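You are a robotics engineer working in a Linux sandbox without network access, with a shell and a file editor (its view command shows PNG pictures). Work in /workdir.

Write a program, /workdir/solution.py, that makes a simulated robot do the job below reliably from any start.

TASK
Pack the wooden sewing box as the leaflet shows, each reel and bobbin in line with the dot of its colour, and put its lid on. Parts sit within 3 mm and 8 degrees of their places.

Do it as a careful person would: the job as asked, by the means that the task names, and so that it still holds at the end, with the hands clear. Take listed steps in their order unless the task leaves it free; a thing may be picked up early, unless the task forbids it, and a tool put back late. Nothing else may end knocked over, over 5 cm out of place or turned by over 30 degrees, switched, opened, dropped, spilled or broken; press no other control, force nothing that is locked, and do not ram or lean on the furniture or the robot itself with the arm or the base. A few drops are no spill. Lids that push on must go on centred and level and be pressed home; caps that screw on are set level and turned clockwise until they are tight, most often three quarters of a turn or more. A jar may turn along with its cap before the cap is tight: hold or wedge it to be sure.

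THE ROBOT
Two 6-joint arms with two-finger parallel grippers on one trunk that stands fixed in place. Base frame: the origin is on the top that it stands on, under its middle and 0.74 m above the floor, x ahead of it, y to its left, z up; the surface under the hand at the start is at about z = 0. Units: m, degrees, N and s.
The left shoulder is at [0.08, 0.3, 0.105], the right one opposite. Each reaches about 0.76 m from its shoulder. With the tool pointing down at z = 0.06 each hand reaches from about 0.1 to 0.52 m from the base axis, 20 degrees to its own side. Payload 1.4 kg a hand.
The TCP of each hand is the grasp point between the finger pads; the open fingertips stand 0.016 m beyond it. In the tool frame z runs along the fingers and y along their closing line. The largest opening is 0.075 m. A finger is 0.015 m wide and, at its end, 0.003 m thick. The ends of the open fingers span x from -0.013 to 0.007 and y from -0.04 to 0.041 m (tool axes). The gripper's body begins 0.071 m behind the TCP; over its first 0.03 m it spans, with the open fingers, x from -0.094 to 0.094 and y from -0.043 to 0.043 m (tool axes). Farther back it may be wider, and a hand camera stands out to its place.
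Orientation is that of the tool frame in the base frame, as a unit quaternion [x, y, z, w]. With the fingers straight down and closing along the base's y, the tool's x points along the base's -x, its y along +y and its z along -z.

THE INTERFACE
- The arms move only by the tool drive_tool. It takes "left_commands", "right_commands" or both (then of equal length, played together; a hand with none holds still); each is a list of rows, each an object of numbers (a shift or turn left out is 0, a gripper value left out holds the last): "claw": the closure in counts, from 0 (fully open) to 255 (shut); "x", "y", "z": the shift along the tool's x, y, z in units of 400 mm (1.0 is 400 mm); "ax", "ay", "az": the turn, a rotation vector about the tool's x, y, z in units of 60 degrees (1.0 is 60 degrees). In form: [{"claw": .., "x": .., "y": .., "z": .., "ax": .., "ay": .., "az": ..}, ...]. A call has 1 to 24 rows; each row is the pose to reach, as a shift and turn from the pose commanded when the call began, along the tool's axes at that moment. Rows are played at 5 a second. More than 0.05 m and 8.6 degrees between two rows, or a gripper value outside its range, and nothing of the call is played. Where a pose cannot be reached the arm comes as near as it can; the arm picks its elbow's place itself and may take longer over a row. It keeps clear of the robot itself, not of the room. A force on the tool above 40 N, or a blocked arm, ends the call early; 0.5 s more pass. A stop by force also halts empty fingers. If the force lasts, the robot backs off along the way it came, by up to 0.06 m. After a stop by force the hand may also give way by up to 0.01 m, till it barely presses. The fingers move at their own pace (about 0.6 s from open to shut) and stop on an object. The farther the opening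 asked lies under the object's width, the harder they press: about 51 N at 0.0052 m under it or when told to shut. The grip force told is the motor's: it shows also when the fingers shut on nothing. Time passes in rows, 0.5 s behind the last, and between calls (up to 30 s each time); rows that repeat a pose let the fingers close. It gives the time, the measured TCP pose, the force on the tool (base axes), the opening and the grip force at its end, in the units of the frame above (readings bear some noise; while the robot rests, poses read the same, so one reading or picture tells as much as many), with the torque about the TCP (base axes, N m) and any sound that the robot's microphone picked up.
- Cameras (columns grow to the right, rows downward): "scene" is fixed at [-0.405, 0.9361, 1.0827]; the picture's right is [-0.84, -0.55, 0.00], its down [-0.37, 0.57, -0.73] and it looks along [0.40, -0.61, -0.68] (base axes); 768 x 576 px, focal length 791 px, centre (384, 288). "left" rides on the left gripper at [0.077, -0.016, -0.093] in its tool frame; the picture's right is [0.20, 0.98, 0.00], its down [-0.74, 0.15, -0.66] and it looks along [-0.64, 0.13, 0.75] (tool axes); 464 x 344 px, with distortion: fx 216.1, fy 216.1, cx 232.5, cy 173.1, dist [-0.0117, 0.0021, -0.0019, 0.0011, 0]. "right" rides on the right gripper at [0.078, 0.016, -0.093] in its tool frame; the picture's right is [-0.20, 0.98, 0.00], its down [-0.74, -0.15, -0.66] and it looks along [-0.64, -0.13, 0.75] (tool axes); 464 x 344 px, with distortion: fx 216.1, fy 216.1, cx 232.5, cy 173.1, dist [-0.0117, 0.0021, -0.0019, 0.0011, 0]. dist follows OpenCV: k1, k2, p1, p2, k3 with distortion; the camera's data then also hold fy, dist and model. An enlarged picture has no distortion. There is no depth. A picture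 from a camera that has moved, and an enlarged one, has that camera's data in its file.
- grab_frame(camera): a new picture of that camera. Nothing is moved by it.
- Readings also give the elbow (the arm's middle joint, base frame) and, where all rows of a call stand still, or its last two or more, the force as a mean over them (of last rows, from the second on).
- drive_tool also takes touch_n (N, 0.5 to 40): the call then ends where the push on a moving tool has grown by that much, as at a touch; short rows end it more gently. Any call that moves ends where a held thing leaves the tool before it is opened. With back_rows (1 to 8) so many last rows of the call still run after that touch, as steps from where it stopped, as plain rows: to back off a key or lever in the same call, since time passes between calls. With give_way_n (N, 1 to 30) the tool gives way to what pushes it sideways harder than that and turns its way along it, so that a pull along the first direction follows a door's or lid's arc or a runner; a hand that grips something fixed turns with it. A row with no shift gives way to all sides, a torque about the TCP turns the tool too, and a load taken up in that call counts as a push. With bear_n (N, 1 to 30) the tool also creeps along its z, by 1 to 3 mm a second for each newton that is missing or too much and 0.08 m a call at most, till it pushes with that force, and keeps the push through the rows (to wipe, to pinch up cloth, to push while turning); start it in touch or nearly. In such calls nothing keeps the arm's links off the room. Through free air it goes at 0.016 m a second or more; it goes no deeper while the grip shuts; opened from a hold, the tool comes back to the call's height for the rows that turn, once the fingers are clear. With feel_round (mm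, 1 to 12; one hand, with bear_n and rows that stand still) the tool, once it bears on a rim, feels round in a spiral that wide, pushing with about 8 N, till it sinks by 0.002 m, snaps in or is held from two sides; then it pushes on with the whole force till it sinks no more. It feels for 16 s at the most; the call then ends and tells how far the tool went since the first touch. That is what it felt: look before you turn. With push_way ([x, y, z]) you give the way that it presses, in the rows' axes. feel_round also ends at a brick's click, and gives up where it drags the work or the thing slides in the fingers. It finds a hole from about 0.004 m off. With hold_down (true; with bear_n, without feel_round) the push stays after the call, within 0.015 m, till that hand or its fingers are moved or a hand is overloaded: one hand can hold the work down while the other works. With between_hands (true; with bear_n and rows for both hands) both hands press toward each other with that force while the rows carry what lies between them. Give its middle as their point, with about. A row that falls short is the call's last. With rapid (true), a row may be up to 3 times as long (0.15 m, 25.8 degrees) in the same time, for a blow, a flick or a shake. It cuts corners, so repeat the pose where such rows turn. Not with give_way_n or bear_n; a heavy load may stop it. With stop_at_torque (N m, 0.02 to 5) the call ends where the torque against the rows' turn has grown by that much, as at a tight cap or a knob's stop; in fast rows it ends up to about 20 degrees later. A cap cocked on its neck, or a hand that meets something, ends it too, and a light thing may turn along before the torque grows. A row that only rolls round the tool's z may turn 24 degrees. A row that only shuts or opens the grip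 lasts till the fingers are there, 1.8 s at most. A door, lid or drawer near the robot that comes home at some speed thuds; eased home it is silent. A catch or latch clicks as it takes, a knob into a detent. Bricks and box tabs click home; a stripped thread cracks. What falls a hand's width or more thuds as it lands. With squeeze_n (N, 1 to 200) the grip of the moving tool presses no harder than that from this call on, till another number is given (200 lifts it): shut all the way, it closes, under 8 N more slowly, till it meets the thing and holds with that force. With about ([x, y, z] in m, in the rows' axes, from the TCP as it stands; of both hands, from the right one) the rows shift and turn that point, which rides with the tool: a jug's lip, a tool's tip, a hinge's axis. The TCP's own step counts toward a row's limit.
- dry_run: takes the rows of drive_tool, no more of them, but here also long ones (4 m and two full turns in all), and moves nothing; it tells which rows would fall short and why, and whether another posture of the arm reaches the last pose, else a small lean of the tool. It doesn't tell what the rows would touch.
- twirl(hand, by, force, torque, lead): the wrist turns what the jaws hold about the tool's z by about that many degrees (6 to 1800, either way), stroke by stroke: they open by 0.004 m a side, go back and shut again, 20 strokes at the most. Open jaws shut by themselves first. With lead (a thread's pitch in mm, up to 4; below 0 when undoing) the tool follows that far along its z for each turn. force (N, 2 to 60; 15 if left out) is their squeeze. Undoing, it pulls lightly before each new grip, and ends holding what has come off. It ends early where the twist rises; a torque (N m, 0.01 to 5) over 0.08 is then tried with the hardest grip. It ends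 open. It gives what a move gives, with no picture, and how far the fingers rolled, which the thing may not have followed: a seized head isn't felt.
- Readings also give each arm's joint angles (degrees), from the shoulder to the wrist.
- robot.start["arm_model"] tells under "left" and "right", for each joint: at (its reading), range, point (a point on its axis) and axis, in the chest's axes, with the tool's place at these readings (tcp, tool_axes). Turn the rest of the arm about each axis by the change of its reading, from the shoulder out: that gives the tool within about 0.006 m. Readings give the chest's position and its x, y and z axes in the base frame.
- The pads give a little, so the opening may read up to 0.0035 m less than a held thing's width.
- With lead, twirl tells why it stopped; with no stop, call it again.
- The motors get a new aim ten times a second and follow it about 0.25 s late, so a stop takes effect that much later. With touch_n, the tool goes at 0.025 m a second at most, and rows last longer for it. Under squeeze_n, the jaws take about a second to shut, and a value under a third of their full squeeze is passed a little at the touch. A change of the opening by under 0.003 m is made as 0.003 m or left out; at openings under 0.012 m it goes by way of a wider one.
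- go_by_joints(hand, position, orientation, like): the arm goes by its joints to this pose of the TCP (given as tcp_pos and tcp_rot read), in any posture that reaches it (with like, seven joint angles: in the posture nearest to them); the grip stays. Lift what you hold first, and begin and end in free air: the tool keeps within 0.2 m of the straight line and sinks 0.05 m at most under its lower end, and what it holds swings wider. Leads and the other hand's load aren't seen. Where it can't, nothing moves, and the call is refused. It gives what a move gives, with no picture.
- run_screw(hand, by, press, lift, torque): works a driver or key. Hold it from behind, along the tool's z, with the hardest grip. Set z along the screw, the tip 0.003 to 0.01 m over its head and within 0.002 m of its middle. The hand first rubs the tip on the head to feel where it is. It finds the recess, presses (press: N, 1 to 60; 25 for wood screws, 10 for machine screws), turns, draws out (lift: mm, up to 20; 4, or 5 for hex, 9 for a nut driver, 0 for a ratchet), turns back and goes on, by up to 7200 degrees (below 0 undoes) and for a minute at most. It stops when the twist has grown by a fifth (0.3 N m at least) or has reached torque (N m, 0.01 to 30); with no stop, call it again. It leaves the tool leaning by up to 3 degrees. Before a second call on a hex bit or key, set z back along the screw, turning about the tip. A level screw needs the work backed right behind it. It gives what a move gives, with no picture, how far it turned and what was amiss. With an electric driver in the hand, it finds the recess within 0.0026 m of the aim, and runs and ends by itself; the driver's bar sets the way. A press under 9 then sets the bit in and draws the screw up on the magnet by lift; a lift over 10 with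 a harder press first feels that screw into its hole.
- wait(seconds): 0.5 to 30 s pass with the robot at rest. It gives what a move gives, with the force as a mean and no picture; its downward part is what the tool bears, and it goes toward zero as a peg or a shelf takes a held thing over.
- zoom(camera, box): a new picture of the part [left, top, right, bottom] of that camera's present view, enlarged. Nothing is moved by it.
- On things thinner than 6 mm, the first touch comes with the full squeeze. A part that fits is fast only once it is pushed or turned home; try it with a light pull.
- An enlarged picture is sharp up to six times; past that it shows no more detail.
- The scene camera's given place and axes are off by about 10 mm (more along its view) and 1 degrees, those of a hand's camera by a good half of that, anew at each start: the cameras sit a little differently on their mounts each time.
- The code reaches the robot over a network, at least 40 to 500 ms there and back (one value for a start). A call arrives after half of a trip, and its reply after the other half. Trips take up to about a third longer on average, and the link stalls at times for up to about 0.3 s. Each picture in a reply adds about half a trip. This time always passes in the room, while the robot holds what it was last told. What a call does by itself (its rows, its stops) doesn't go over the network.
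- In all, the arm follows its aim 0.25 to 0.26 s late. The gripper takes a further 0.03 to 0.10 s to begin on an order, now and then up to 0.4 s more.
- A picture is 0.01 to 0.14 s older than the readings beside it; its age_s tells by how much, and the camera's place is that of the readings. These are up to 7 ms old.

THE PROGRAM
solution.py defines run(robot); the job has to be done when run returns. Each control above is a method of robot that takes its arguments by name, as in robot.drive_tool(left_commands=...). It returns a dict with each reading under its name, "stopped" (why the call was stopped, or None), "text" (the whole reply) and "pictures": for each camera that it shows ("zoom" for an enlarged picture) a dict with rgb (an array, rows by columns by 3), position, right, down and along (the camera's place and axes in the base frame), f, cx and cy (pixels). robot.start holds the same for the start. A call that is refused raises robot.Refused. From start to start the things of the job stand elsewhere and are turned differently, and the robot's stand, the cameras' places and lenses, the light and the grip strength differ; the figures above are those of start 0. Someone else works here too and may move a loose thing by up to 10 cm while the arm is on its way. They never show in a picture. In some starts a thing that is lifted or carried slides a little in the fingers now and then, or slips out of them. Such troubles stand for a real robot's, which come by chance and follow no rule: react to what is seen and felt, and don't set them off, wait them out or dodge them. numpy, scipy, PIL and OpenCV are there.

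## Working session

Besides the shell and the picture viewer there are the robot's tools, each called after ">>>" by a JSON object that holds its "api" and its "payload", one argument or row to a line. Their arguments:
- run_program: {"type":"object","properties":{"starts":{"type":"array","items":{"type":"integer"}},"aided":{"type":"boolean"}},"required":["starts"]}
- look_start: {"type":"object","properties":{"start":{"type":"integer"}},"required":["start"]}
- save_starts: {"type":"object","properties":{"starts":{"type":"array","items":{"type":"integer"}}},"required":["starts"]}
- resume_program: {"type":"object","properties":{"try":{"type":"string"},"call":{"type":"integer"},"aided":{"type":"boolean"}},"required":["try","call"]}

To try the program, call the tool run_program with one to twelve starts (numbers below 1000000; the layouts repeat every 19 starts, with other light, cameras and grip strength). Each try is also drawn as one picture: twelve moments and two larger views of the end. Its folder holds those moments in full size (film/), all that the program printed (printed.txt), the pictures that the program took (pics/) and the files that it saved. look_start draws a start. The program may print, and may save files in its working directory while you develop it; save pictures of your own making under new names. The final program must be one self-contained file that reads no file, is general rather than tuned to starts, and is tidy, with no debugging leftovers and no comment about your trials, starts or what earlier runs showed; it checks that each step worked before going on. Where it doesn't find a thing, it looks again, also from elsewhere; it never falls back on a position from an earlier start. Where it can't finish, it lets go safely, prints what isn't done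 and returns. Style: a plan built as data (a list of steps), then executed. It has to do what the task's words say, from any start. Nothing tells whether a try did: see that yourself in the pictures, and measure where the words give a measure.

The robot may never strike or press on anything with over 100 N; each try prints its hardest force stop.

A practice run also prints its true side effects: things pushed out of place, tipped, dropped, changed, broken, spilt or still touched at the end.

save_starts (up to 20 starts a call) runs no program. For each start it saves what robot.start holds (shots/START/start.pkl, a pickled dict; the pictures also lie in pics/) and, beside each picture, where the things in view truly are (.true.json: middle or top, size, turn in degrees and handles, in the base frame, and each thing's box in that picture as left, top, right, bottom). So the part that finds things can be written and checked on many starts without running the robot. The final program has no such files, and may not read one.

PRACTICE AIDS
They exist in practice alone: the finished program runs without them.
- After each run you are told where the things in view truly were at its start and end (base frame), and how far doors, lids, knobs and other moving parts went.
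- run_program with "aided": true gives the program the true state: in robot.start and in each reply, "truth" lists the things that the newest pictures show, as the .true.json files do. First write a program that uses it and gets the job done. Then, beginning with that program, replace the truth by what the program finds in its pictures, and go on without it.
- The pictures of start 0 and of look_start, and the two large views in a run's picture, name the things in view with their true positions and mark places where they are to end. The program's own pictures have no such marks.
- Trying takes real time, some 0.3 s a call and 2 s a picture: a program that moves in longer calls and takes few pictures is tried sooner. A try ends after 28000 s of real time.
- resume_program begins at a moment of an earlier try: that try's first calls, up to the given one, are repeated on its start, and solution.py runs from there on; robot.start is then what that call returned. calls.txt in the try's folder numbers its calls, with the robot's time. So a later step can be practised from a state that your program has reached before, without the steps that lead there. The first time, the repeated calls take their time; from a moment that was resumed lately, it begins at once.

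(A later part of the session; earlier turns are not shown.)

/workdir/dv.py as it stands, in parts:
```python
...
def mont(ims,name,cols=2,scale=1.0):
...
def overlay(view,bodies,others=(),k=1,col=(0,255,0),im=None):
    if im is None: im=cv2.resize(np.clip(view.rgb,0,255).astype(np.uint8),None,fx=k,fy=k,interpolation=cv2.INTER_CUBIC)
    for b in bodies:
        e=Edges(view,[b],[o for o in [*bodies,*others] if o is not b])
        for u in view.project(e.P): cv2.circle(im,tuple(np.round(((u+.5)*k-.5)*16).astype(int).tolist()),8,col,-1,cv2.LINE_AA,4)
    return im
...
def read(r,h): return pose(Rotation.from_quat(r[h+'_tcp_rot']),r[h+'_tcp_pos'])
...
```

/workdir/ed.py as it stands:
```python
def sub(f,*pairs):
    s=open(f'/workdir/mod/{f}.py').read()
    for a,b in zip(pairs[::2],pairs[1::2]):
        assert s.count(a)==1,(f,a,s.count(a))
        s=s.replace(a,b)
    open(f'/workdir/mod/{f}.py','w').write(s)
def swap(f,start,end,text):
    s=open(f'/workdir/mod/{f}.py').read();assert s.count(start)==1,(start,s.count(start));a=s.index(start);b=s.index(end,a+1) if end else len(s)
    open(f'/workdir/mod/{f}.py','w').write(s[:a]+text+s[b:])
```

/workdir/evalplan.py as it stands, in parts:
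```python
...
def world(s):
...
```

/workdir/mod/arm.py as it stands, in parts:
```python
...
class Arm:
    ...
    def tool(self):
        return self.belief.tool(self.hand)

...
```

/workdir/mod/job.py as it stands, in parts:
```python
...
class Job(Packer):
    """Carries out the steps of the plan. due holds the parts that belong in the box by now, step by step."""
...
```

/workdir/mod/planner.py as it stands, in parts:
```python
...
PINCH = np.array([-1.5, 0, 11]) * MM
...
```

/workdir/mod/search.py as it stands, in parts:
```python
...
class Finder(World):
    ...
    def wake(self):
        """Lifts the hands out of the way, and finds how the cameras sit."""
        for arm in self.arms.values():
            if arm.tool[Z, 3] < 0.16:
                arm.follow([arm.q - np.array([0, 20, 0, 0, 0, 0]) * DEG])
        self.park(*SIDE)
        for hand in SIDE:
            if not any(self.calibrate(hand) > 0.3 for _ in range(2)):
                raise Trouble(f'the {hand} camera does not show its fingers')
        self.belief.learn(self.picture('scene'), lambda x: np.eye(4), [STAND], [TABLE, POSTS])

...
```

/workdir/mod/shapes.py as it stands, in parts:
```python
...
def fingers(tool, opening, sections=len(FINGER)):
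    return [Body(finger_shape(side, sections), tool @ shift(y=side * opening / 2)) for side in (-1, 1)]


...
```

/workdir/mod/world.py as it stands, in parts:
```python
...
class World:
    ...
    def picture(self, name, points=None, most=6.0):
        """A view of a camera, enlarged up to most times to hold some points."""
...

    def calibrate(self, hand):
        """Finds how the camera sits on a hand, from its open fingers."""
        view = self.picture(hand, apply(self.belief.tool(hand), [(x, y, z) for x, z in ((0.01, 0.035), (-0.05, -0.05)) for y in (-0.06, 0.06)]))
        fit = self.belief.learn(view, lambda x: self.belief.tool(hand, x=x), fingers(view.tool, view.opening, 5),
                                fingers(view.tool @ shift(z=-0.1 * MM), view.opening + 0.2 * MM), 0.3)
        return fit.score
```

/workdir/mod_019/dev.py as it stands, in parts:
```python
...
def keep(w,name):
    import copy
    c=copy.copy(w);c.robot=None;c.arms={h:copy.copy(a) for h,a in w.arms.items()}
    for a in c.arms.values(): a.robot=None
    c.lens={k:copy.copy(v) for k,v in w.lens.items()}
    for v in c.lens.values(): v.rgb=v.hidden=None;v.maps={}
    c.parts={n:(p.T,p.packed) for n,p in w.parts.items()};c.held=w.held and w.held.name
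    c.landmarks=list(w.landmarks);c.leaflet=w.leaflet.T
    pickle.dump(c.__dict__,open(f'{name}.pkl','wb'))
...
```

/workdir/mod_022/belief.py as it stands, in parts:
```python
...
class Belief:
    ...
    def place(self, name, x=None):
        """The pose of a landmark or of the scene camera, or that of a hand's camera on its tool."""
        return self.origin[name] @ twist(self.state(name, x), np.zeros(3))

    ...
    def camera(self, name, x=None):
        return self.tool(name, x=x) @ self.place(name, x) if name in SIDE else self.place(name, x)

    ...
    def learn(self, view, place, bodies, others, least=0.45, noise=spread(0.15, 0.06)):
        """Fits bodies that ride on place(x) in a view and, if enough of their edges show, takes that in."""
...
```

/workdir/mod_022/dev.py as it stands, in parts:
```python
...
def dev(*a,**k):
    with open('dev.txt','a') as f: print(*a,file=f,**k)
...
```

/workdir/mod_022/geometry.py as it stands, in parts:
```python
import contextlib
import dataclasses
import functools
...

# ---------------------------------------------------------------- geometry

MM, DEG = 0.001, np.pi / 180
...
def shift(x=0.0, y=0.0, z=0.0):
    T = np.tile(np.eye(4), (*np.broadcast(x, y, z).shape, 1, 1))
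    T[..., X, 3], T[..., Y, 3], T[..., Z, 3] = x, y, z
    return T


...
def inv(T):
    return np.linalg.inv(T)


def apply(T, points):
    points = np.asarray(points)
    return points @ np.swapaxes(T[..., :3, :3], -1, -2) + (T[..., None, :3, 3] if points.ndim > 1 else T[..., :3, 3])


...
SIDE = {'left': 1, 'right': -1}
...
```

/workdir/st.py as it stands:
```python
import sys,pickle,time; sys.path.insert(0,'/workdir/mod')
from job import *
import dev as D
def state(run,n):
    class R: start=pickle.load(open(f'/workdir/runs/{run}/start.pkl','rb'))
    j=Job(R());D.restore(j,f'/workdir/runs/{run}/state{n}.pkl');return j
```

View /workdir/v/a.png

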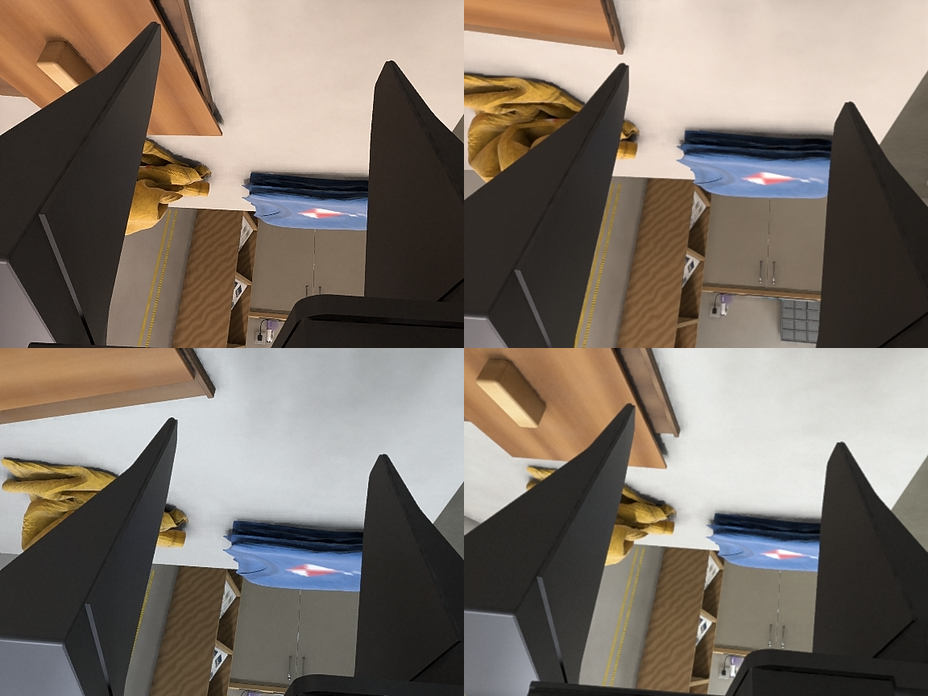

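```bash
cd /workdir; sed -n 1,215p mod/vision.py
```

```text
from shapes import *

# ---------------------------------------------------------------- pictures

# What a paint may look like in any light: ramps of hue (degrees), saturation and brightness (1 is a well lit table).
ANY = (-1, -1, 9, 9)
LOOKS = dict(red=((340, 350, 369, 377), (0.12, 0.3, 9, 9), ANY), pink=((275, 300, 348, 358), (0.06, 0.16, 0.52, 0.62), (0.2, 0.3, 9, 9)),
             yellow=((37, 42, 64, 75), (0.3, 0.55, 9, 9), ANY), brass=((24, 31, 50, 58), (0.56, 0.72, 9, 9), (0.1, 0.2, 9, 9)),
             gold=((30, 37, 58, 66), (0.25, 0.5, 9, 9), ANY), blue=((210, 219, 235, 247), (0.13, 0.4, 9, 9), (0.08, 0.15, 9, 9)),
             chalk=((185, 203, 224, 234), (0.1, 0.2, 0.42, 0.55), (0.3, 0.4, 9, 9)), green=((100, 120, 150, 163), (0.15, 0.33, 9, 9), ANY),
             purple=((245, 257, 290, 305), (0.2, 0.38, 9, 9), ANY), beech=((20, 28, 44, 54), (0.12, 0.25, 0.62, 0.74), (0.15, 0.3, 9, 9)),
             black=(None, (-1, -1, 0.2, 0.4), (-1, -1, 0.36, 0.52)), white=(None, (-1, -1, 0.16, 0.28), (0.25, 0.4, 9, 9)),
             bore=(None, ANY, (-1, -1, 0.48, 0.72)), lid=((8, 17, 42, 50), (0.12, 0.25, 9, 9), ANY))

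ALIKE = dict(white=('table', 'paper', 'foot'), black=('grip', 'felt', 'plate'))


def ramp(x, limits):
    a, b, c, d = limits
    return np.clip(np.minimum((x - a) / (b - a + 1e-6), (d - x) / (d - c + 1e-6)), 0, 1)


def camera_pose(picture):
    return pose(Rotation.from_matrix(np.c_[picture['right'], picture['down'], picture['along']]), picture['position'])


def white_balance(rgb):
    """Channel gains that make the light, nearly grey parts of a picture grey."""
    pixels, gain = rgb[::4, ::4].reshape(-1, 3).astype(float), np.ones(3)
    pixels = pixels[(pixels.max(1) < 250) & (pixels.min(1) > 90)]
    for limit in (0.25, 0.12, 0.08):
        grey = pixels[np.ptp(pixels * gain, axis=1) < limit * (pixels * gain).max(1)]
        if len(grey) > 50:
            gain = np.median(grey, 0).mean() / np.median(grey, 0)
    return gain


def sample(image, uv):
    flat = np.asarray(uv, np.float32).reshape(-1, 2)
    grid = np.vstack([flat, np.zeros((256 - len(flat) % 256, 2), np.float32)]).reshape(-1, 256, 2)
    out = cv2.remap(image, grid, None, cv2.INTER_LINEAR, borderMode=cv2.BORDER_REPLICATE)
    return out.reshape(-1, *image.shape[2:])[:len(flat)].reshape(*np.shape(uv)[:-1], *image.shape[2:])


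class View:
    """A pinhole picture; T is the camera's pose (x right, y down, z along)."""

    def __init__(self, name, picture, gain):
        self.name = name
        rgb, self.f, self.c = picture['rgb'], picture['f'], np.array([picture['cx'], picture['cy']]) - 0.5
        if 'dist' in picture:
            rgb = cv2.undistort(rgb, np.array([[self.f, 0, self.c[0]], [0, picture['fy'], self.c[1]], [0, 0, 1]]), np.array(picture['dist']))
        self.rgb = cv2.GaussianBlur(np.minimum(rgb * gain, 255 * gain.min()).astype(np.float32), (0, 0), 0.6)
        self.T, self.size = camera_pose(picture), np.array(rgb.shape[1::-1])
        self.hidden, self.maps = np.zeros(rgb.shape[:2], np.uint8), {}

    @property
    def eye(self):
        return self.T[:3, 3]

    def hsv(self):
        bright = max(np.percentile(self.rgb[::6, ::6].max(2), 90), 150)
        return cv2.split(cv2.cvtColor(self.rgb / np.float32(bright), cv2.COLOR_RGB2HSV))

    def likeness(self, paint):
        """How much each pixel looks like a paint, from 0 to 1."""
        if paint not in self.maps:
            (hue, saturation, value), (hues, saturations, values) = self.hsv, LOOKS[paint]
            self.maps[paint] = ramp(saturation, saturations) * ramp(value, values)
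            if hues:
                self.maps[paint] *= ramp(np.where(hue < hues[0], hue + 360, hue), hues)
        return self.maps[paint]

    def project(self, points):
        Q = (points - self.eye) @ self.T[:3, :3]
        return Q[..., :2] / np.maximum(Q[..., 2:], MM) * self.f + self.c

    def rays(self, uv):
        return unit(np.concatenate([(uv - self.c) / self.f, np.ones((*uv.shape[:-1], 1))], -1)) @ self.T[:3, :3].T

    def pixels_per_metre(self, point):
        return self.f / max((point - self.eye) @ self.T[:3, Z], 0.02)

    def shows(self, uv, rim=3):
        u = np.clip(np.round(uv), 0, self.size - 1).astype(int)
        return ((uv > rim) & (uv < self.size - 1 - rim)).all(-1) & (self.hidden[u[..., 1], u[..., 0]] == 0)

    def hide(self, balls):
        for ball in balls[(balls[:, :3] - self.eye) @ self.T[:3, Z] > balls[:, 3]]:
            centre = np.clip(self.project(ball[:3]), -2e4, 2e4).astype(int).tolist()
            cv2.circle(self.hidden, centre, int(ball[3] * self.pixels_per_metre(ball[:3])), 1, -1)

    def covered(self, bodies, grow):
        """The pixels that some bodies cover, grown by so many pixels."""
        mask, k = np.zeros_like(self.hidden), np.ones((2 * int(abs(grow)) + 1,) * 2)
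        for hull in (apply(body.T, hull) for body in bodies for hull in body.shape.hulls):
            cv2.fillConvexPoly(mask, cv2.convexHull(np.clip(self.project(hull), -2e4, 2e4).astype(np.int32)), 1)
        return (cv2.dilate if grow > 0 else cv2.erode)(mask, k) > 0

    def rectified(self, image, area, height, step):
        """An image as seen from above, for things at one height; rows run along x, columns along y."""
        x, y = np.meshgrid(np.arange(*area[0], step), np.arange(*area[1], step), indexing='ij')
        points = np.dstack([x, y, np.full(x.shape, height)])
        uv = self.project(points)
        return sample(image, uv), self.shows(uv), points


class Edges:
    """The edges of some bodies that a view should show, with the step in colour across them."""

    def __init__(self, view, bodies, others, most=1400):
        points, ways = zip(*(body.shape.edges(apply(inv(body.T), view.eye)) for body in bodies))
        P = np.vstack([apply(body.T, p) for body, p in zip(bodies, points)])
        ways = np.vstack([w @ body.T[:3, :3].T for body, w in zip(bodies, ways)])
        uv, far = view.project(P), length(P - view.eye)
        ways = view.project(P + 1e-4 * ways) - uv
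        index = np.flatnonzero(view.shows(uv) & (length(ways) * far > 2e-5 * view.f))
        if len(index) > most:
            index = index[np.linspace(0, len(index) - 1, most).astype(int)]
        normal, far = unit(ways[index]) @ [[0, 1], [-1, 0]], far[index]
        probes = uv[index] + np.array([-1.5, -0.15, 0.15, 1.5])[:, None, None] * normal
        depth, who, paint, colour = (a.reshape(4, -1, *a.shape[1:]) for a in cast(view.eye, view.rays(probes).reshape(-1, 3), [*bodies, *others]))
        change = length(np.diff(colour, axis=0))
        good = (change[1] > 30) & (change[0] + change[2] < 0.3 * change[1]) & (np.abs(depth[1:3].min(0) - far) < 1.5 * MM + 3 * far / view.f)
        self.index, self.P, self.normal, self.step = index[good], P[index[good]], normal[good], (colour[3] - colour[0])[good]
        self.crease = (paint[0] == paint[3])[good]

    def response(self, view, P, reach):
        """How well each place along each edge's normal, half a pixel apart, shows the expected step; shadows may turn a crease round."""
        uv = view.project(P)[:, None] + np.arange(-2 * reach - 2, 2 * reach + 3)[:, None] / 2 * self.normal[:, None]
        along = (self.normal @ [[0, 1], [-1, 0]])[:, None]
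        profile = sum(sample(view.rgb, uv + k * along) for k in (-1, 0, 1)) / 3
        change = profile[:, 4:] - profile[:, :-4]
        size, agree = length(change), dot(change, unit(self.step)[:, None])
        agree = np.maximum(agree, -0.9 * agree * self.crease[:, None])
        return np.maximum(agree ** 2 / (size + 1e-6), 0.45 * size) * view.shows(uv[:, 2:-2], 1)

    def offsets(self, view, P, reach):
        """The offset along each normal of the best edge nearby, and a weight for it."""
        R = self.response(view, P, reach + 1)
        s, each = np.arange(R.shape[1]) / 2 - reach - 1, np.arange(len(R))
        peak = np.pad((R[:, 1:-1] >= R[:, :-2]) & (R[:, 1:-1] > R[:, 2:]), ((0, 0), (1, 1)))
        k = np.clip((peak * R * np.exp(-0.5 * (s / reach) ** 2)).argmax(1), 1, len(s) - 2)
        a, b, c = (R[each, k + i] for i in (-1, 0, 1))
        return s[k] + np.clip(0.25 * (a - c) / (a - 2 * b + c - 1e-6), -0.25, 0.25), peak[each, k] * np.clip((b - 5) / 35, 0, 1)

    def jacobian(self, view, P, pivot):
        """Pixels along each normal for a shift and a turn about pivot."""
        Q = (P - view.eye) @ view.T[:3, :3]
        g = np.c_[self.normal, -(self.normal * Q[:, :2]).sum(1) / Q[:, Z]] * (view.f / Q[:, 2:]) @ view.T[:3, :3].T
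        return np.c_[g, np.cross(P - pivot, g)]


def best_twist(score, cov, steps, first, later):
    """A random search for the twist with the best score(twists, stage) under a Gaussian prior; steps are the covariances of its stages."""
    rng, prior, best = np.random.default_rng(0), inv(cov + 1e-14 * np.eye(6)), np.zeros((1, 6))
    for stage, step in enumerate([1.2 * cov, *steps]):
        n = later if stage else first
        tried = np.vstack([best, best[rng.integers(len(best), size=n)] + rng.standard_normal((n, 6)) @ np.linalg.cholesky(step + 1e-14 * np.eye(6)).T])
        merit = score(tried, stage) - 0.005 * dot(tried @ prior, tried)
        best = tried[np.argsort(-merit)[:max(3, int(later / 10 * 0.02 ** (stage / len(steps))))]]
    return best[0]


class Fit:
    """Moves bodies, all as one, onto their edges in a view, under a Gaussian prior cov on a twist about pivot.
    info and pull are what the picture tells of that twist; score is the share of the edges that it shows."""

    def __init__(self, view, bodies, others, pivot, cov):
        d, prior = np.zeros(6), np.linalg.inv(cov + 1e-14 * np.eye(6))
        self.motion, self.cov, self.score, self.count, edges, rest = np.eye(4), cov, 0.0, 0, None, None
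        for reaches in ((), (3, 2), (2, 1.5)):
            M = twist(d, pivot)
            if not reaches or length(view.project(apply(M, rest)) - view.project(edges.P)).max() > 2.5:
                edges = Edges(view, [Body(b.shape, M @ b.T) for b in bodies], others)
                rest = apply(inv(M), edges.P)
            if len(rest) < 12:
                return
            if not reaches:
                d = self.search(view, edges, pivot, cov)
            for reach in reaches:
                P = apply(twist(d, pivot), rest)
                miss, weight = edges.offsets(view, P, int(np.ceil(reach)))
                J, step = edges.jacobian(view, P, pivot + d[:3]), np.zeros(6)
                for _ in range(4):
                    w = weight / (1 + ((miss - J @ step) / (0.3 * reach)) ** 2) ** 2 / 0.6 ** 2
                    self.info = J.T @ (J * w[:, None])
                    step = np.linalg.solve(self.info + prior, J.T @ (w * miss) - prior @ d)
                d = untwist(twist(step, pivot + d[:3]) @ twist(d, pivot), pivot)
        self.motion, self.cov, self.pull = twist(d, pivot), np.linalg.inv(self.info + prior), (self.info + prior) @ d
        self.score, self.count = float(np.mean((weight > 0.1) & (np.abs(miss - J @ step) < 1))), len(miss)

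    @staticmethod
    def search(view, edges, pivot, cov):
        pick = np.unique(np.linspace(0, len(edges.P) - 1, 350).astype(int))
        J = edges.jacobian(view, edges.P, pivot)[pick]
        wide = np.sqrt(np.percentile(dot(J @ cov, J), 90))
        reach = int(np.clip(3 * wide, 4, 70))
        R = edges.response(view, edges.P, reach)[pick]
        R = R * (R >= cv2.dilate(R, np.ones((1, 3))))
        R = (R ** 2 / (R ** 2 + (10 + 0.05 * length(edges.step[pick])[:, None]) ** 2)).astype(np.float32)
        blurs = np.geomspace(np.clip(wide / 2.5, 1, 8), 0.8, int(np.clip(3 + wide, 4, 10)))

        def score(twists, stage):
            table = np.max([np.exp(-0.5 * r * r) * cv2.dilate(R, np.ones((1, 2 * int(2 * (r + 0.25) * blurs[stage]) + 1))) for r in np.arange(0, 2.4, 0.4)], 0)
            table = np.pad(table, ((0, 0), (1, 1)))
            k = np.clip(twists.astype(np.float32) @ (2 * J.T).astype(np.float32) + (2 * reach + 1.5), 0, 4 * reach + 2).astype(np.int32)
            return table.ravel()[k + np.arange(len(J)) * table.shape[1]].mean(1)

        steps = [inv(3 * inv(cov + 1e-14 * np.eye(6)) + J.T @ J / len(J) / (0.7 * blur) ** 2) for blur in blurs[1:]]
        return best_twist(score, cov, steps, int(np.clip(300 * wide, 400, 4000)), int(np.clip(100 * wide, 150, 700)))


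class Patch:
```

```bash
cd /workdir; export OMP_NUM_THREADS=1; cat > cal.py <<'E'
from st import *
import glob,json,os
from PIL import Image
def load(path):
    d=json.load(open(path+'.json'));d['rgb']=np.array(Image.open(path+'.png').convert('RGB'));return d
def setup(run,hand):
    calls=[l.split() for l in open(f'runs/{run}/calls.txt')]
    class R:
        start=pickle.load(open(f'runs/{run}/start.pkl','rb'));truth=None
        def zoom(s,**k): return dict(pictures=dict(zoom=pic))
    j=Job(R())
    for f in sorted(glob.glob(f'runs/{run}/pics/*zoom.png'))[:8]:
        pic=load(f[:-4])
        if abs(pic['position'][1])<0.9 and pic['position'][1]*SIDE[hand]>0: return j
if __name__=='__main__':
  seen=set()
  for run in sorted(os.listdir('runs'))[::-1]:
    s=int(run.split('start')[1])
    if s in seen or not os.path.exists(f'runs/{run}/start.pkl'): continue
    seen.add(s)
    for hand in SIDE:
        j=setup(run,hand)
        if j is None: continue
        t=time.time();sc=j.calibrate(hand);x=j.belief.state(hand)
        print(run,hand,f'{sc:.2f}',x[:3]/MM,x[3:]/DEG,f'{time.time()-t:.1f}', j.belief.origin[hand][:3,3]/MM)
E
python cal.py; ls shots | wc -l
```

```text
025_start9 left 0.97 [ 3.1 -2.9 -2. ] [-0.8 -0.6 -1.1] 0.1 [ 75.1 -16.3 -92.7]
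025_start9 right 0.95 [-0.6 -0.4  5.4] [0.1 0.2 0.2] 0.1 [ 77.7  15.9 -93.1]
025_start8 left 1.00 [-5.7 -3.4  1.7] [ 0.5 -1.1 -0.9] 0.1 [ 75.  -15.7 -92.7]
025_start8 right 0.90 [-2.1  4.5 -3.4] [0.1 1.  0.7] 0.1 [ 77.5  16.1 -92.9]
025_start6 left 0.28 [0. 0. 0.] [0. 0. 0.] 0.1 [ 75.2 -16.  -92.6]
025_start6 right 0.96 [ 2.5 -1.  -0.8] [0.3 0.2 0.3] 0.1 [ 77.6  15.9 -93.1]
025_start5 left 0.92 [ 1.5 -7.2 -3. ] [-0.3 -0.8 -0.9] 0.1 [ 75.  -15.8 -92.7]
025_start5 right 0.98 [-6.4 -1.6  0.1] [-1.2  1.   0.4] 0.1 [ 77.3  15.9 -93.2]
025_start4 left 0.64 [ 6.9 -1.3 13.6] [-0.7 -1.1 -0.4] 0.1 [ 75.1 -15.9 -92.9]
025_start4 right 0.86 [-2.1  2.6  0. ] [-0.5  0.5  0.3] 0.1 [ 77.6  16.3 -93.4]
025_start2 left 0.17 [0. 0. 0.] [0. 0. 0.] 0.1 [ 77.9 -16.6 -90.5]
025_start17 left 0.97 [-2.8 -4.1  2.8] [ 0.3 -0.6 -0.3] 0.1 [ 75.1 -16.2 -93. ]
025_start17 right 0.95 [ 0.2  0.2 11. ] [-0.3  0.   0.5] 0.1 [ 77.3  16.3 -93.3]
025_start1 left 0.82 [-0.   5.4 -1.1] [ 0.5 -0.9  0.2] 0.1 [ 75.2 -15.9 -92.8]
025_start1 right 0.90 [ 3.6  3.2 -2. ] [ 0.  -0.1  0.6] 0.1 [ 77.4  16.1 -93.1]
024_start12 left 0.84 [-0.8  0.9  6.2] [ 0.4 -0.8 -0.4] 0.1 [ 75.1 -15.9 -93. ]
024_start12 right 0.82 [2.8 6.8 1.7] [0.6 1.4 0.4] 0.1 [ 77.7  16.2 -93.4]
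023_start3 left 0.17 [0. 0. 0.] [0. 0. 0.] 0.1 [ 75.2 -15.9 -92.6]
023_start3 right 0.08 [0. 0. 0.] [0. 0. 0.] 0.1 [ 77.5  16.1 -92.9]
022_start7 left 0.94 [10.3 -3.3  3.5] [-0.4 -1.3 -0.6] 0.1 [ 75.3 -15.6 -92.6]
022_start7 right 0.90 [0.6 0.6 3.6] [0.6 0.6 0.2] 0.1 [ 77.6  16.3 -93.2]
022_start0 left 0.95 [-7.1 -3.9 -3.9] [ 0.3 -0.7 -0.4] 0.1 [ 75. -16. -93.]
022_start0 right 0.63 [ 1.5  0.5 12.9] [-0.  -0.   0.5] 0.1 [ 77.7  16.3 -92.9]
19
```

```bash
cd /workdir; export OMP_NUM_THREADS=1; cat mod/geometry.py | head -12; cat > e1.py <<'E'
from ed import *
swap('world','    def calibrate(self, hand):','@@END','')  if 0 else None
s=open('mod/world.py').read()
i=s.index('    def calibrate(self, hand):')
s=s[:i]+'''    def calibrate(self, hand):
        """Finds how the camera sits on a hand, from its open fingers; tells whether they showed well."""
        view = self.picture(hand, apply(self.belief.tool(hand), [(x, y, z) for x, z in ((0.01, 0.035), (-0.05, -0.05)) for y in (-0.06, 0.06)]))
        shown, behind = fingers(view.tool, view.opening, 5), fingers(view.tool @ shift(z=-0.1 * MM), view.opening + 0.2 * MM)

        def fitted(mount):
            belief = copy.deepcopy(self.belief)
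            belief.state(hand)[:] = mount
            fit = belief.learn(view, lambda x: belief.tool(hand, x=x), shown, behind, 0.2)
            return fit.score * min(fit.count / 150, 1), belief

        tries = [fitted(np.r_[guess, 0, 0, 0] * MM) for guess in itertools.product((-7, 0, 7), (-7, 0, 7), (-8, 0, 8))]
        score, best = fitted(max(tries, key=lambda t: t[0])[1].state(hand))
        dev('calibrate', hand, np.sort([t[0] for t in tries])[::-4] * 10, f'{score:.2f}', best.state(hand) / np.repeat([MM, DEG], 3))
        if score > 0.55:
            self.belief.x, self.belief.P = best.x, best.P
        return score > 0.55
'''
open('mod/world.py','w').write(s)
sub('search','self.calibrate(hand) > 0.3','self.calibrate(hand)')
sub('geometry','import dataclasses','import copy\nimport dataclasses')
E
python e1.py; rm -f dev.txt; python cal.py >/dev/null; cat dev.txt
```

```text
import contextlib
import dataclasses
import functools
import itertools

import cv2
import numpy as np
from scipy.linalg import block_diag
from scipy.optimize import linear_sum_assignment
from scipy.spatial import ConvexHull
from scipy.spatial.transform import Rotation

calibrate left [9.9 9.5 9.4 8.8 8.4 6.8 5.5] 0.99 [ 6.6 -0.9 -2.4  0.3 -1.9 -0.8]
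calibrate right [9.9 9.6 9.3 8.9 8.3 7.5 5.1] 0.93 [-4.  -1.   5.3 -0.2  1.7  0.5]
calibrate left [9.6 9.3 9.  8.6 7.  5.1 2.7] 0.77 [ -2.1  -0.8 -13.2   0.1  -1.4  -1. ]
calibrate right [10.   9.7  9.5  9.1  8.7  8.2  4.4] 0.86 [-4.8  6.3 -3.4  0.9  2.   0.5]
calibrate left [9.5 9.  8.9 8.2 6.1 4.8 2.8] 0.82 [ 3.8 -5.5  5.6 -0.1 -1.1 -0.3]
calibrate right [9.8 9.7 9.  8.6 7.9 7.2 5.1] 0.84 [-1.  -0.4 -2.6 -0.   1.5  0.1]
calibrate left [9.9 9.8 9.4 8.2 7.4 6.5 5.2] 0.94 [ 4.5 -7.  -3.  -0.6 -2.  -0.6]
calibrate right [10.   9.8  9.8  9.8  8.8  7.9  5.7] 0.89 [-5.6  1.2  0.1  0.   0.6  0.2]
calibrate left [9.7 9.2 7.7 6.6 6.3 4.9 3.2] 0.92 [ 7.6 -2.6 13.1 -1.3 -1.5 -0. ]
calibrate right [10.   9.7  9.5  8.5  8.3  6.8  4.1] 0.99 [-5.6  2.5 -0.4 -0.6  1.9  0.5]
calibrate left [9.1 8.  6.9 4.2 3.8 2.9 1.1] 0.95 [ 4.   6.3 10.7 -1.  -1.5  0.6]
calibrate left [9.7 9.6 8.6 8.1 8.  6.7 5.5] 0.74 [ 0.4 -2.9 -3.8  0.2 -1.3 -0.1]
calibrate right [9.5 9.1 8.4 6.9 6.  5.1 1.3] 0.94 [-3.2 -1.6 11.  -1.2  1.6  1. ]
calibrate left [9.8 9.7 8.5 7.9 5.6 5.1 4.1] 0.95 [ 2.3  3.6 -1.5 -0.4 -1.8  0. ]
calibrate right [9.9 9.9 8.8 8.3 8.  6.  5. ] 0.94 [-1.6  4.  -2.7  0.2  2.1  0.7]
calibrate left [10.   9.5  8.3  6.3  5.8  4.9  4. ] 0.86 [ 1.2 -1.8  5.8 -0.9 -1.7 -0.7]
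calibrate right [9.8 9.5 9.1 8.2 6.5 4.8 3.3] 0.95 [-0.2  5.1  1.3 -0.2  2.6  0.5]
calibrate left [4.4 2.4 1.8 1.7 1.4 1.  0.5] 0.25 [-17.9   0.8   5.2   0.3  -0.6   0.3]
calibrate right [1.1 0.7 0.6 0.5 0.3 0.3 0.1] 0.01 [ 4.4 -8.  14.8 -0.3 -0.3 -0.3]
calibrate left [9.6 9.5 9.4 9.4 8.5 6.2 4.6] 0.89 [ 8.5 -2.5  3.8 -0.  -0.7 -0.4]
calibrate right [9.9 9.7 8.8 8.4 7.  6.1 5.7] 0.91 [-2.4 -0.8  3.1 -0.1  1.8  0.3]
calibrate left [9.5 9.3 9.  8.5 8.  6.3 3.2] 0.73 [-5.9 -5.4 -4.2 -0.6 -1.3 -0.9]
calibrate right [9.3 7.3 6.2 5.9 5.  4.1 2.1] 0.95 [-1.7 -3.4 14.1 -1.3  1.3  0. ]
```

```bash
cd /workdir; export OMP_NUM_THREADS=1; cat > t2.py <<'E'
from cal import *
for run,hand in (('025_start8','left'),('025_start2','left'),('025_start6','left'),('022_start0','right'),('025_start4','left')):
    self=j=setup(run,hand)
    view = self.picture(hand, apply(self.belief.tool(hand), [(x, y, z) for x, z in ((0.01, 0.035), (-0.05, -0.05)) for y in (-0.06, 0.06)]))
    shown, behind = fingers(view.tool, view.opening, 5), fingers(view.tool @ shift(z=-0.1 * MM), view.opening + 0.2 * MM)
    def fitted(mount):
        belief = copy.deepcopy(self.belief)
        belief.state(hand)[:] = mount
        fit = belief.learn(view, lambda x: belief.tool(hand, x=x), shown, behind, 0.2)
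        return fit.score , belief,fit.count
    tries = [fitted(np.r_[guess, 0, 0, 0] * MM) for guess in itertools.product((-7, 0, 7), (-7, 0, 7), (-8, 0, 8))]
    print(run,hand,view.opening)
    for s,b,n in sorted(tries,key=lambda t:-t[0])[:7]:
        print(f'  {s:.3f}',n,b.state(hand)/np.repeat([MM,DEG],3),apply(inv(b.place(hand)),PINCH)/MM,np.sqrt(np.diag(b.P)[b.slot[hand]])/np.repeat([MM,DEG],3))
    ims=locals().get('ims',[]);b=max(tries,key=lambda t:t[0])[1];view.T=b.camera(hand)
    from dv import overlay,mont
    ims.append(overlay(view,shown,behind))
mont(ims[:4],'a',2)
E
python t2.py
```

```text
025_start8 left 0.0751
  1.000 105 [-5.7 -3.4  1.7  0.5 -1.1 -0.9] [  8.5  -4.3 127.7] [1.6 1.5 4.3 0.5 0.4 0.2]
  0.955 179 [ -2.9   0.1 -12.7   0.7  -1.   -0.6] [  5.8  -7.4 142.2] [0.8 0.5 0.2 0.2 0.3 0.1]
  0.952 167 [ -3.5   0.  -12.8   0.6  -0.9  -0.7] [  6.   -7.4 142.4] [0.9 0.5 0.2 0.2 0.4 0.1]
  0.947 151 [ -3.4   0.3 -12.9   0.7  -0.8  -0.7] [  5.8  -7.6 142.5] [1.1 0.5 0.3 0.2 0.4 0.2]
  0.943 175 [ -2.9   0.2 -12.7   0.7  -1.   -0.7] [  5.7  -7.4 142.2] [0.9 0.5 0.2 0.2 0.3 0.1]
  0.928 180 [ -3.2  -0.  -12.7   0.7  -1.   -0.6] [  5.9  -7.3 142.2] [0.8 0.5 0.2 0.2 0.3 0.1]
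  0.919 173 [ -2.8   0.3 -12.6   0.8  -1.   -0.7] [  5.6  -7.4 142.2] [0.9 0.5 0.2 0.2 0.3 0.1]
025_start2 left 0.075
  0.986 139 [ 1.651  8.966 10.917  0.309 -0.475  0.923] [ -0.72  -14.049 119.018] [0.584 0.359 0.189 0.16  0.246 0.082]
  0.929 112 [ 0.449  7.836 10.953 -0.187  0.039  0.903] [ -0.571 -13.959 118.85 ] [0.746 0.317 0.229 0.144 0.305 0.107]
  0.912 193 [ 0.619  7.576 10.903 -0.355 -0.036  0.702] [ -0.535 -14.048 118.861] [0.752 0.35  0.188 0.162 0.301 0.103]
  0.893 159 [ 3.839  6.174 10.501 -1.009 -1.433  0.599] [ -0.814 -13.993 119.175] [0.646 0.275 0.2   0.124 0.275 0.082]
  0.885 174 [ 0.6    6.952 10.966 -0.641 -0.036  0.63 ] [ -0.495 -14.017 118.733] [0.791 0.381 0.185 0.17  0.301 0.104]
  0.860 129 [ 0.364  7.276 10.547 -0.65  -0.034  0.569] [ -0.253 -14.367 119.146] [0.606 0.309 0.213 0.148 0.264 0.089]
  0.801 166 [ 2.305  5.679 10.801 -1.25  -0.752  0.437] [ -0.664 -14.004 118.788] [0.865 0.298 0.205 0.137 0.342 0.096]
025_start6 left 0.075
  0.986 145 [ 3.319 -5.33   5.571 -0.014 -0.903 -0.262] [ -1.422  -3.799 124.034] [0.629 0.386 0.211 0.169 0.266 0.09 ]
  0.985 137 [ 3.437 -5.131  5.47   0.07  -0.876 -0.241] [ -1.599  -3.816 124.141] [0.656 0.415 0.211 0.174 0.263 0.09 ]
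  0.985 66 [ 1.308 -4.998  5.044 -0.02   0.094  0.328] [ -1.611  -4.124 124.52 ] [1.298 0.953 0.996 0.302 0.489 0.488]
  0.979 144 [ 3.077 -5.417  5.657 -0.014 -0.764 -0.295] [ -1.481  -3.713 123.94 ] [0.727 0.405 0.195 0.17  0.29  0.091]
  0.978 137 [ 3.135 -5.301  5.636  0.051 -0.73  -0.292] [ -1.613  -3.689 123.965] [0.788 0.436 0.198 0.179 0.3   0.094]
  0.936 125 [ 2.665 -3.841  5.377  0.653 -0.579 -0.077] [ -1.48   -3.834 124.263] [0.74  0.726 0.251 0.311 0.313 0.129]
  0.935 155 [ 3.931 -8.292  5.581 -1.491 -1.211 -0.64 ] [ -1.359  -4.052 123.981] [0.851 0.333 0.214 0.162 0.366 0.1  ]
022_start0 right 0.0751
  0.993 140 [-0.763  0.172 13.955  0.212  0.819 -0.501] [ -0.582  -7.1   117.538] [0.648 0.406 0.182 0.183 0.27  0.086]
  0.993 136 [-0.628  0.377 13.948  0.297  0.783 -0.524] [ -0.64   -7.131 117.554] [0.63  0.412 0.194 0.181 0.264 0.088]
  0.961 102 [ 0.292 -0.613 13.843 -0.163  0.326 -0.604] [ -0.617  -7.091 117.598] [0.6   0.325 0.235 0.145 0.26  0.098]
  0.892 111 [-0.324  0.345 12.308 -0.37   0.939  0.487] [ -1.427  -8.476 119.095] [0.916 0.76  0.3   0.344 0.379 0.131]
  0.877 154 [-2.222 -2.525 13.563 -1.121  1.481 -0.237] [ -0.529  -7.143 117.808] [0.804 0.321 0.213 0.151 0.339 0.091]
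  0.844 32 [0. 7. 0. 0. 0. 0.] [  0.271 -14.366 131.462] [5.  5.  8.  0.6 0.6 0.6]
  0.784 162 [-0.979 -2.892 13.87  -1.286  0.91  -0.108] [ -0.606  -7.111 117.467] [0.962 0.341 0.225 0.155 0.379 0.101]
025_start4 left 0.075
  1.000 145 [ 4.998 -0.712 12.929 -0.314 -0.296  0.261] [ -4.415  -9.067 116.814] [0.55  0.341 0.202 0.144 0.232 0.082]
  0.991 111 [ 4.806 -0.746 12.789 -0.333 -0.207  0.235] [ -4.4    -9.075 116.943] [1.136 0.462 0.306 0.237 0.461 0.185]
  0.989 95 [ 4.38   0.436 12.781  0.199 -0.029  0.416] [ -4.37   -9.156 117.02 ] [1.235 1.284 0.462 0.489 0.489 0.247]
  0.959 121 [ 5.286 -0.91  13.249 -0.354 -0.41   0.203] [ -4.464  -8.95  116.499] [0.598 0.31  0.188 0.133 0.242 0.084]
  0.953 106 [ 4.959 -1.027 13.213 -0.408 -0.262  0.243] [ -4.443  -8.941 116.514] [0.588 0.301 0.212 0.126 0.243 0.087]
  0.932 177 [ 7.387 -2.664 13.059 -1.258 -1.359 -0.09 ] [ -4.588  -9.066 116.678] [0.598 0.283 0.182 0.127 0.25  0.081]
  0.927 150 [ 7.958 -2.722 12.646 -1.21  -1.511 -0.068] [ -4.841  -8.917 117.126] [0.666 0.308 0.192 0.134 0.271 0.081]
```

View /workdir/v/a.png

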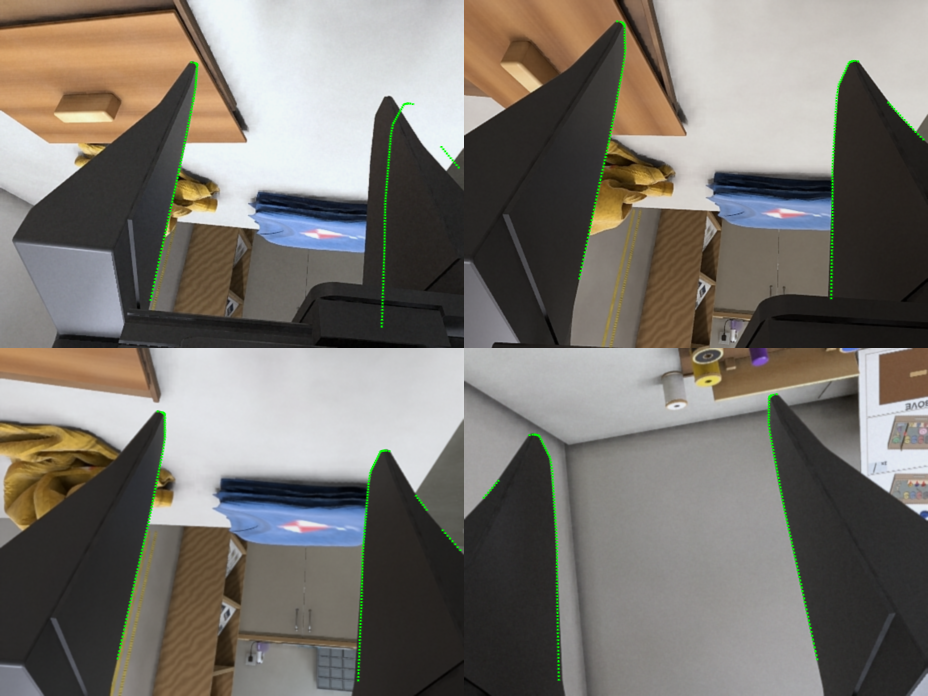

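```bash
cd /workdir; export OMP_NUM_THREADS=1; cat > t2.py <<'E'
from cal import *
from dv import overlay,mont
ims=[]
for run,hand,m in (('025_start8','left',[-2.9,0.1,-12.7,0.7,-1,-0.6]),('025_start2','left',[1.651,8.966,10.917,0.309,-0.475,0.923]),('025_start6','left',[3.319,-5.33,5.571,-0.014,-0.903,-0.262]),('022_start0','right',[-0.763,0.172,13.955,0.212,0.819,-0.501])):
    self=j=setup(run,hand)
    view = self.picture(hand, apply(self.belief.tool(hand), [(x, y, z) for x, z in ((0.01, 0.035), (-0.05, -0.05)) for y in (-0.06, 0.06)]))
    j.belief.state(hand)[:]=np.array(m)*np.repeat([MM,DEG],3);view.T=j.belief.camera(hand)
    ims.append(overlay(view,fingers(view.tool,view.opening),[]))
mont(ims[:4],'a',2)
E
python t2.py; sed -n 1,148p mod/shapes.py | grep -n "def \|class " 
```

```text
14:class Shape:
18:    def __init__(self, blocks=(), rounds=(), wedges=(), pitch=2.0):
55:    def edges(self, eye):
65:    def hit(self, eye, rays):
82:def block_faces(blocks, eye, rays):
89:def round_faces(rounds, eye, rays):
105:def wedge_faces(planes, eye, rays):
112:class Body:
113:    def __init__(self, shape, T):
117:    def centre(self):
121:    def corners(self):
125:def cast(eye, rays, bodies):
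140:def buried(points, bodies, slack=2 * MM):
```

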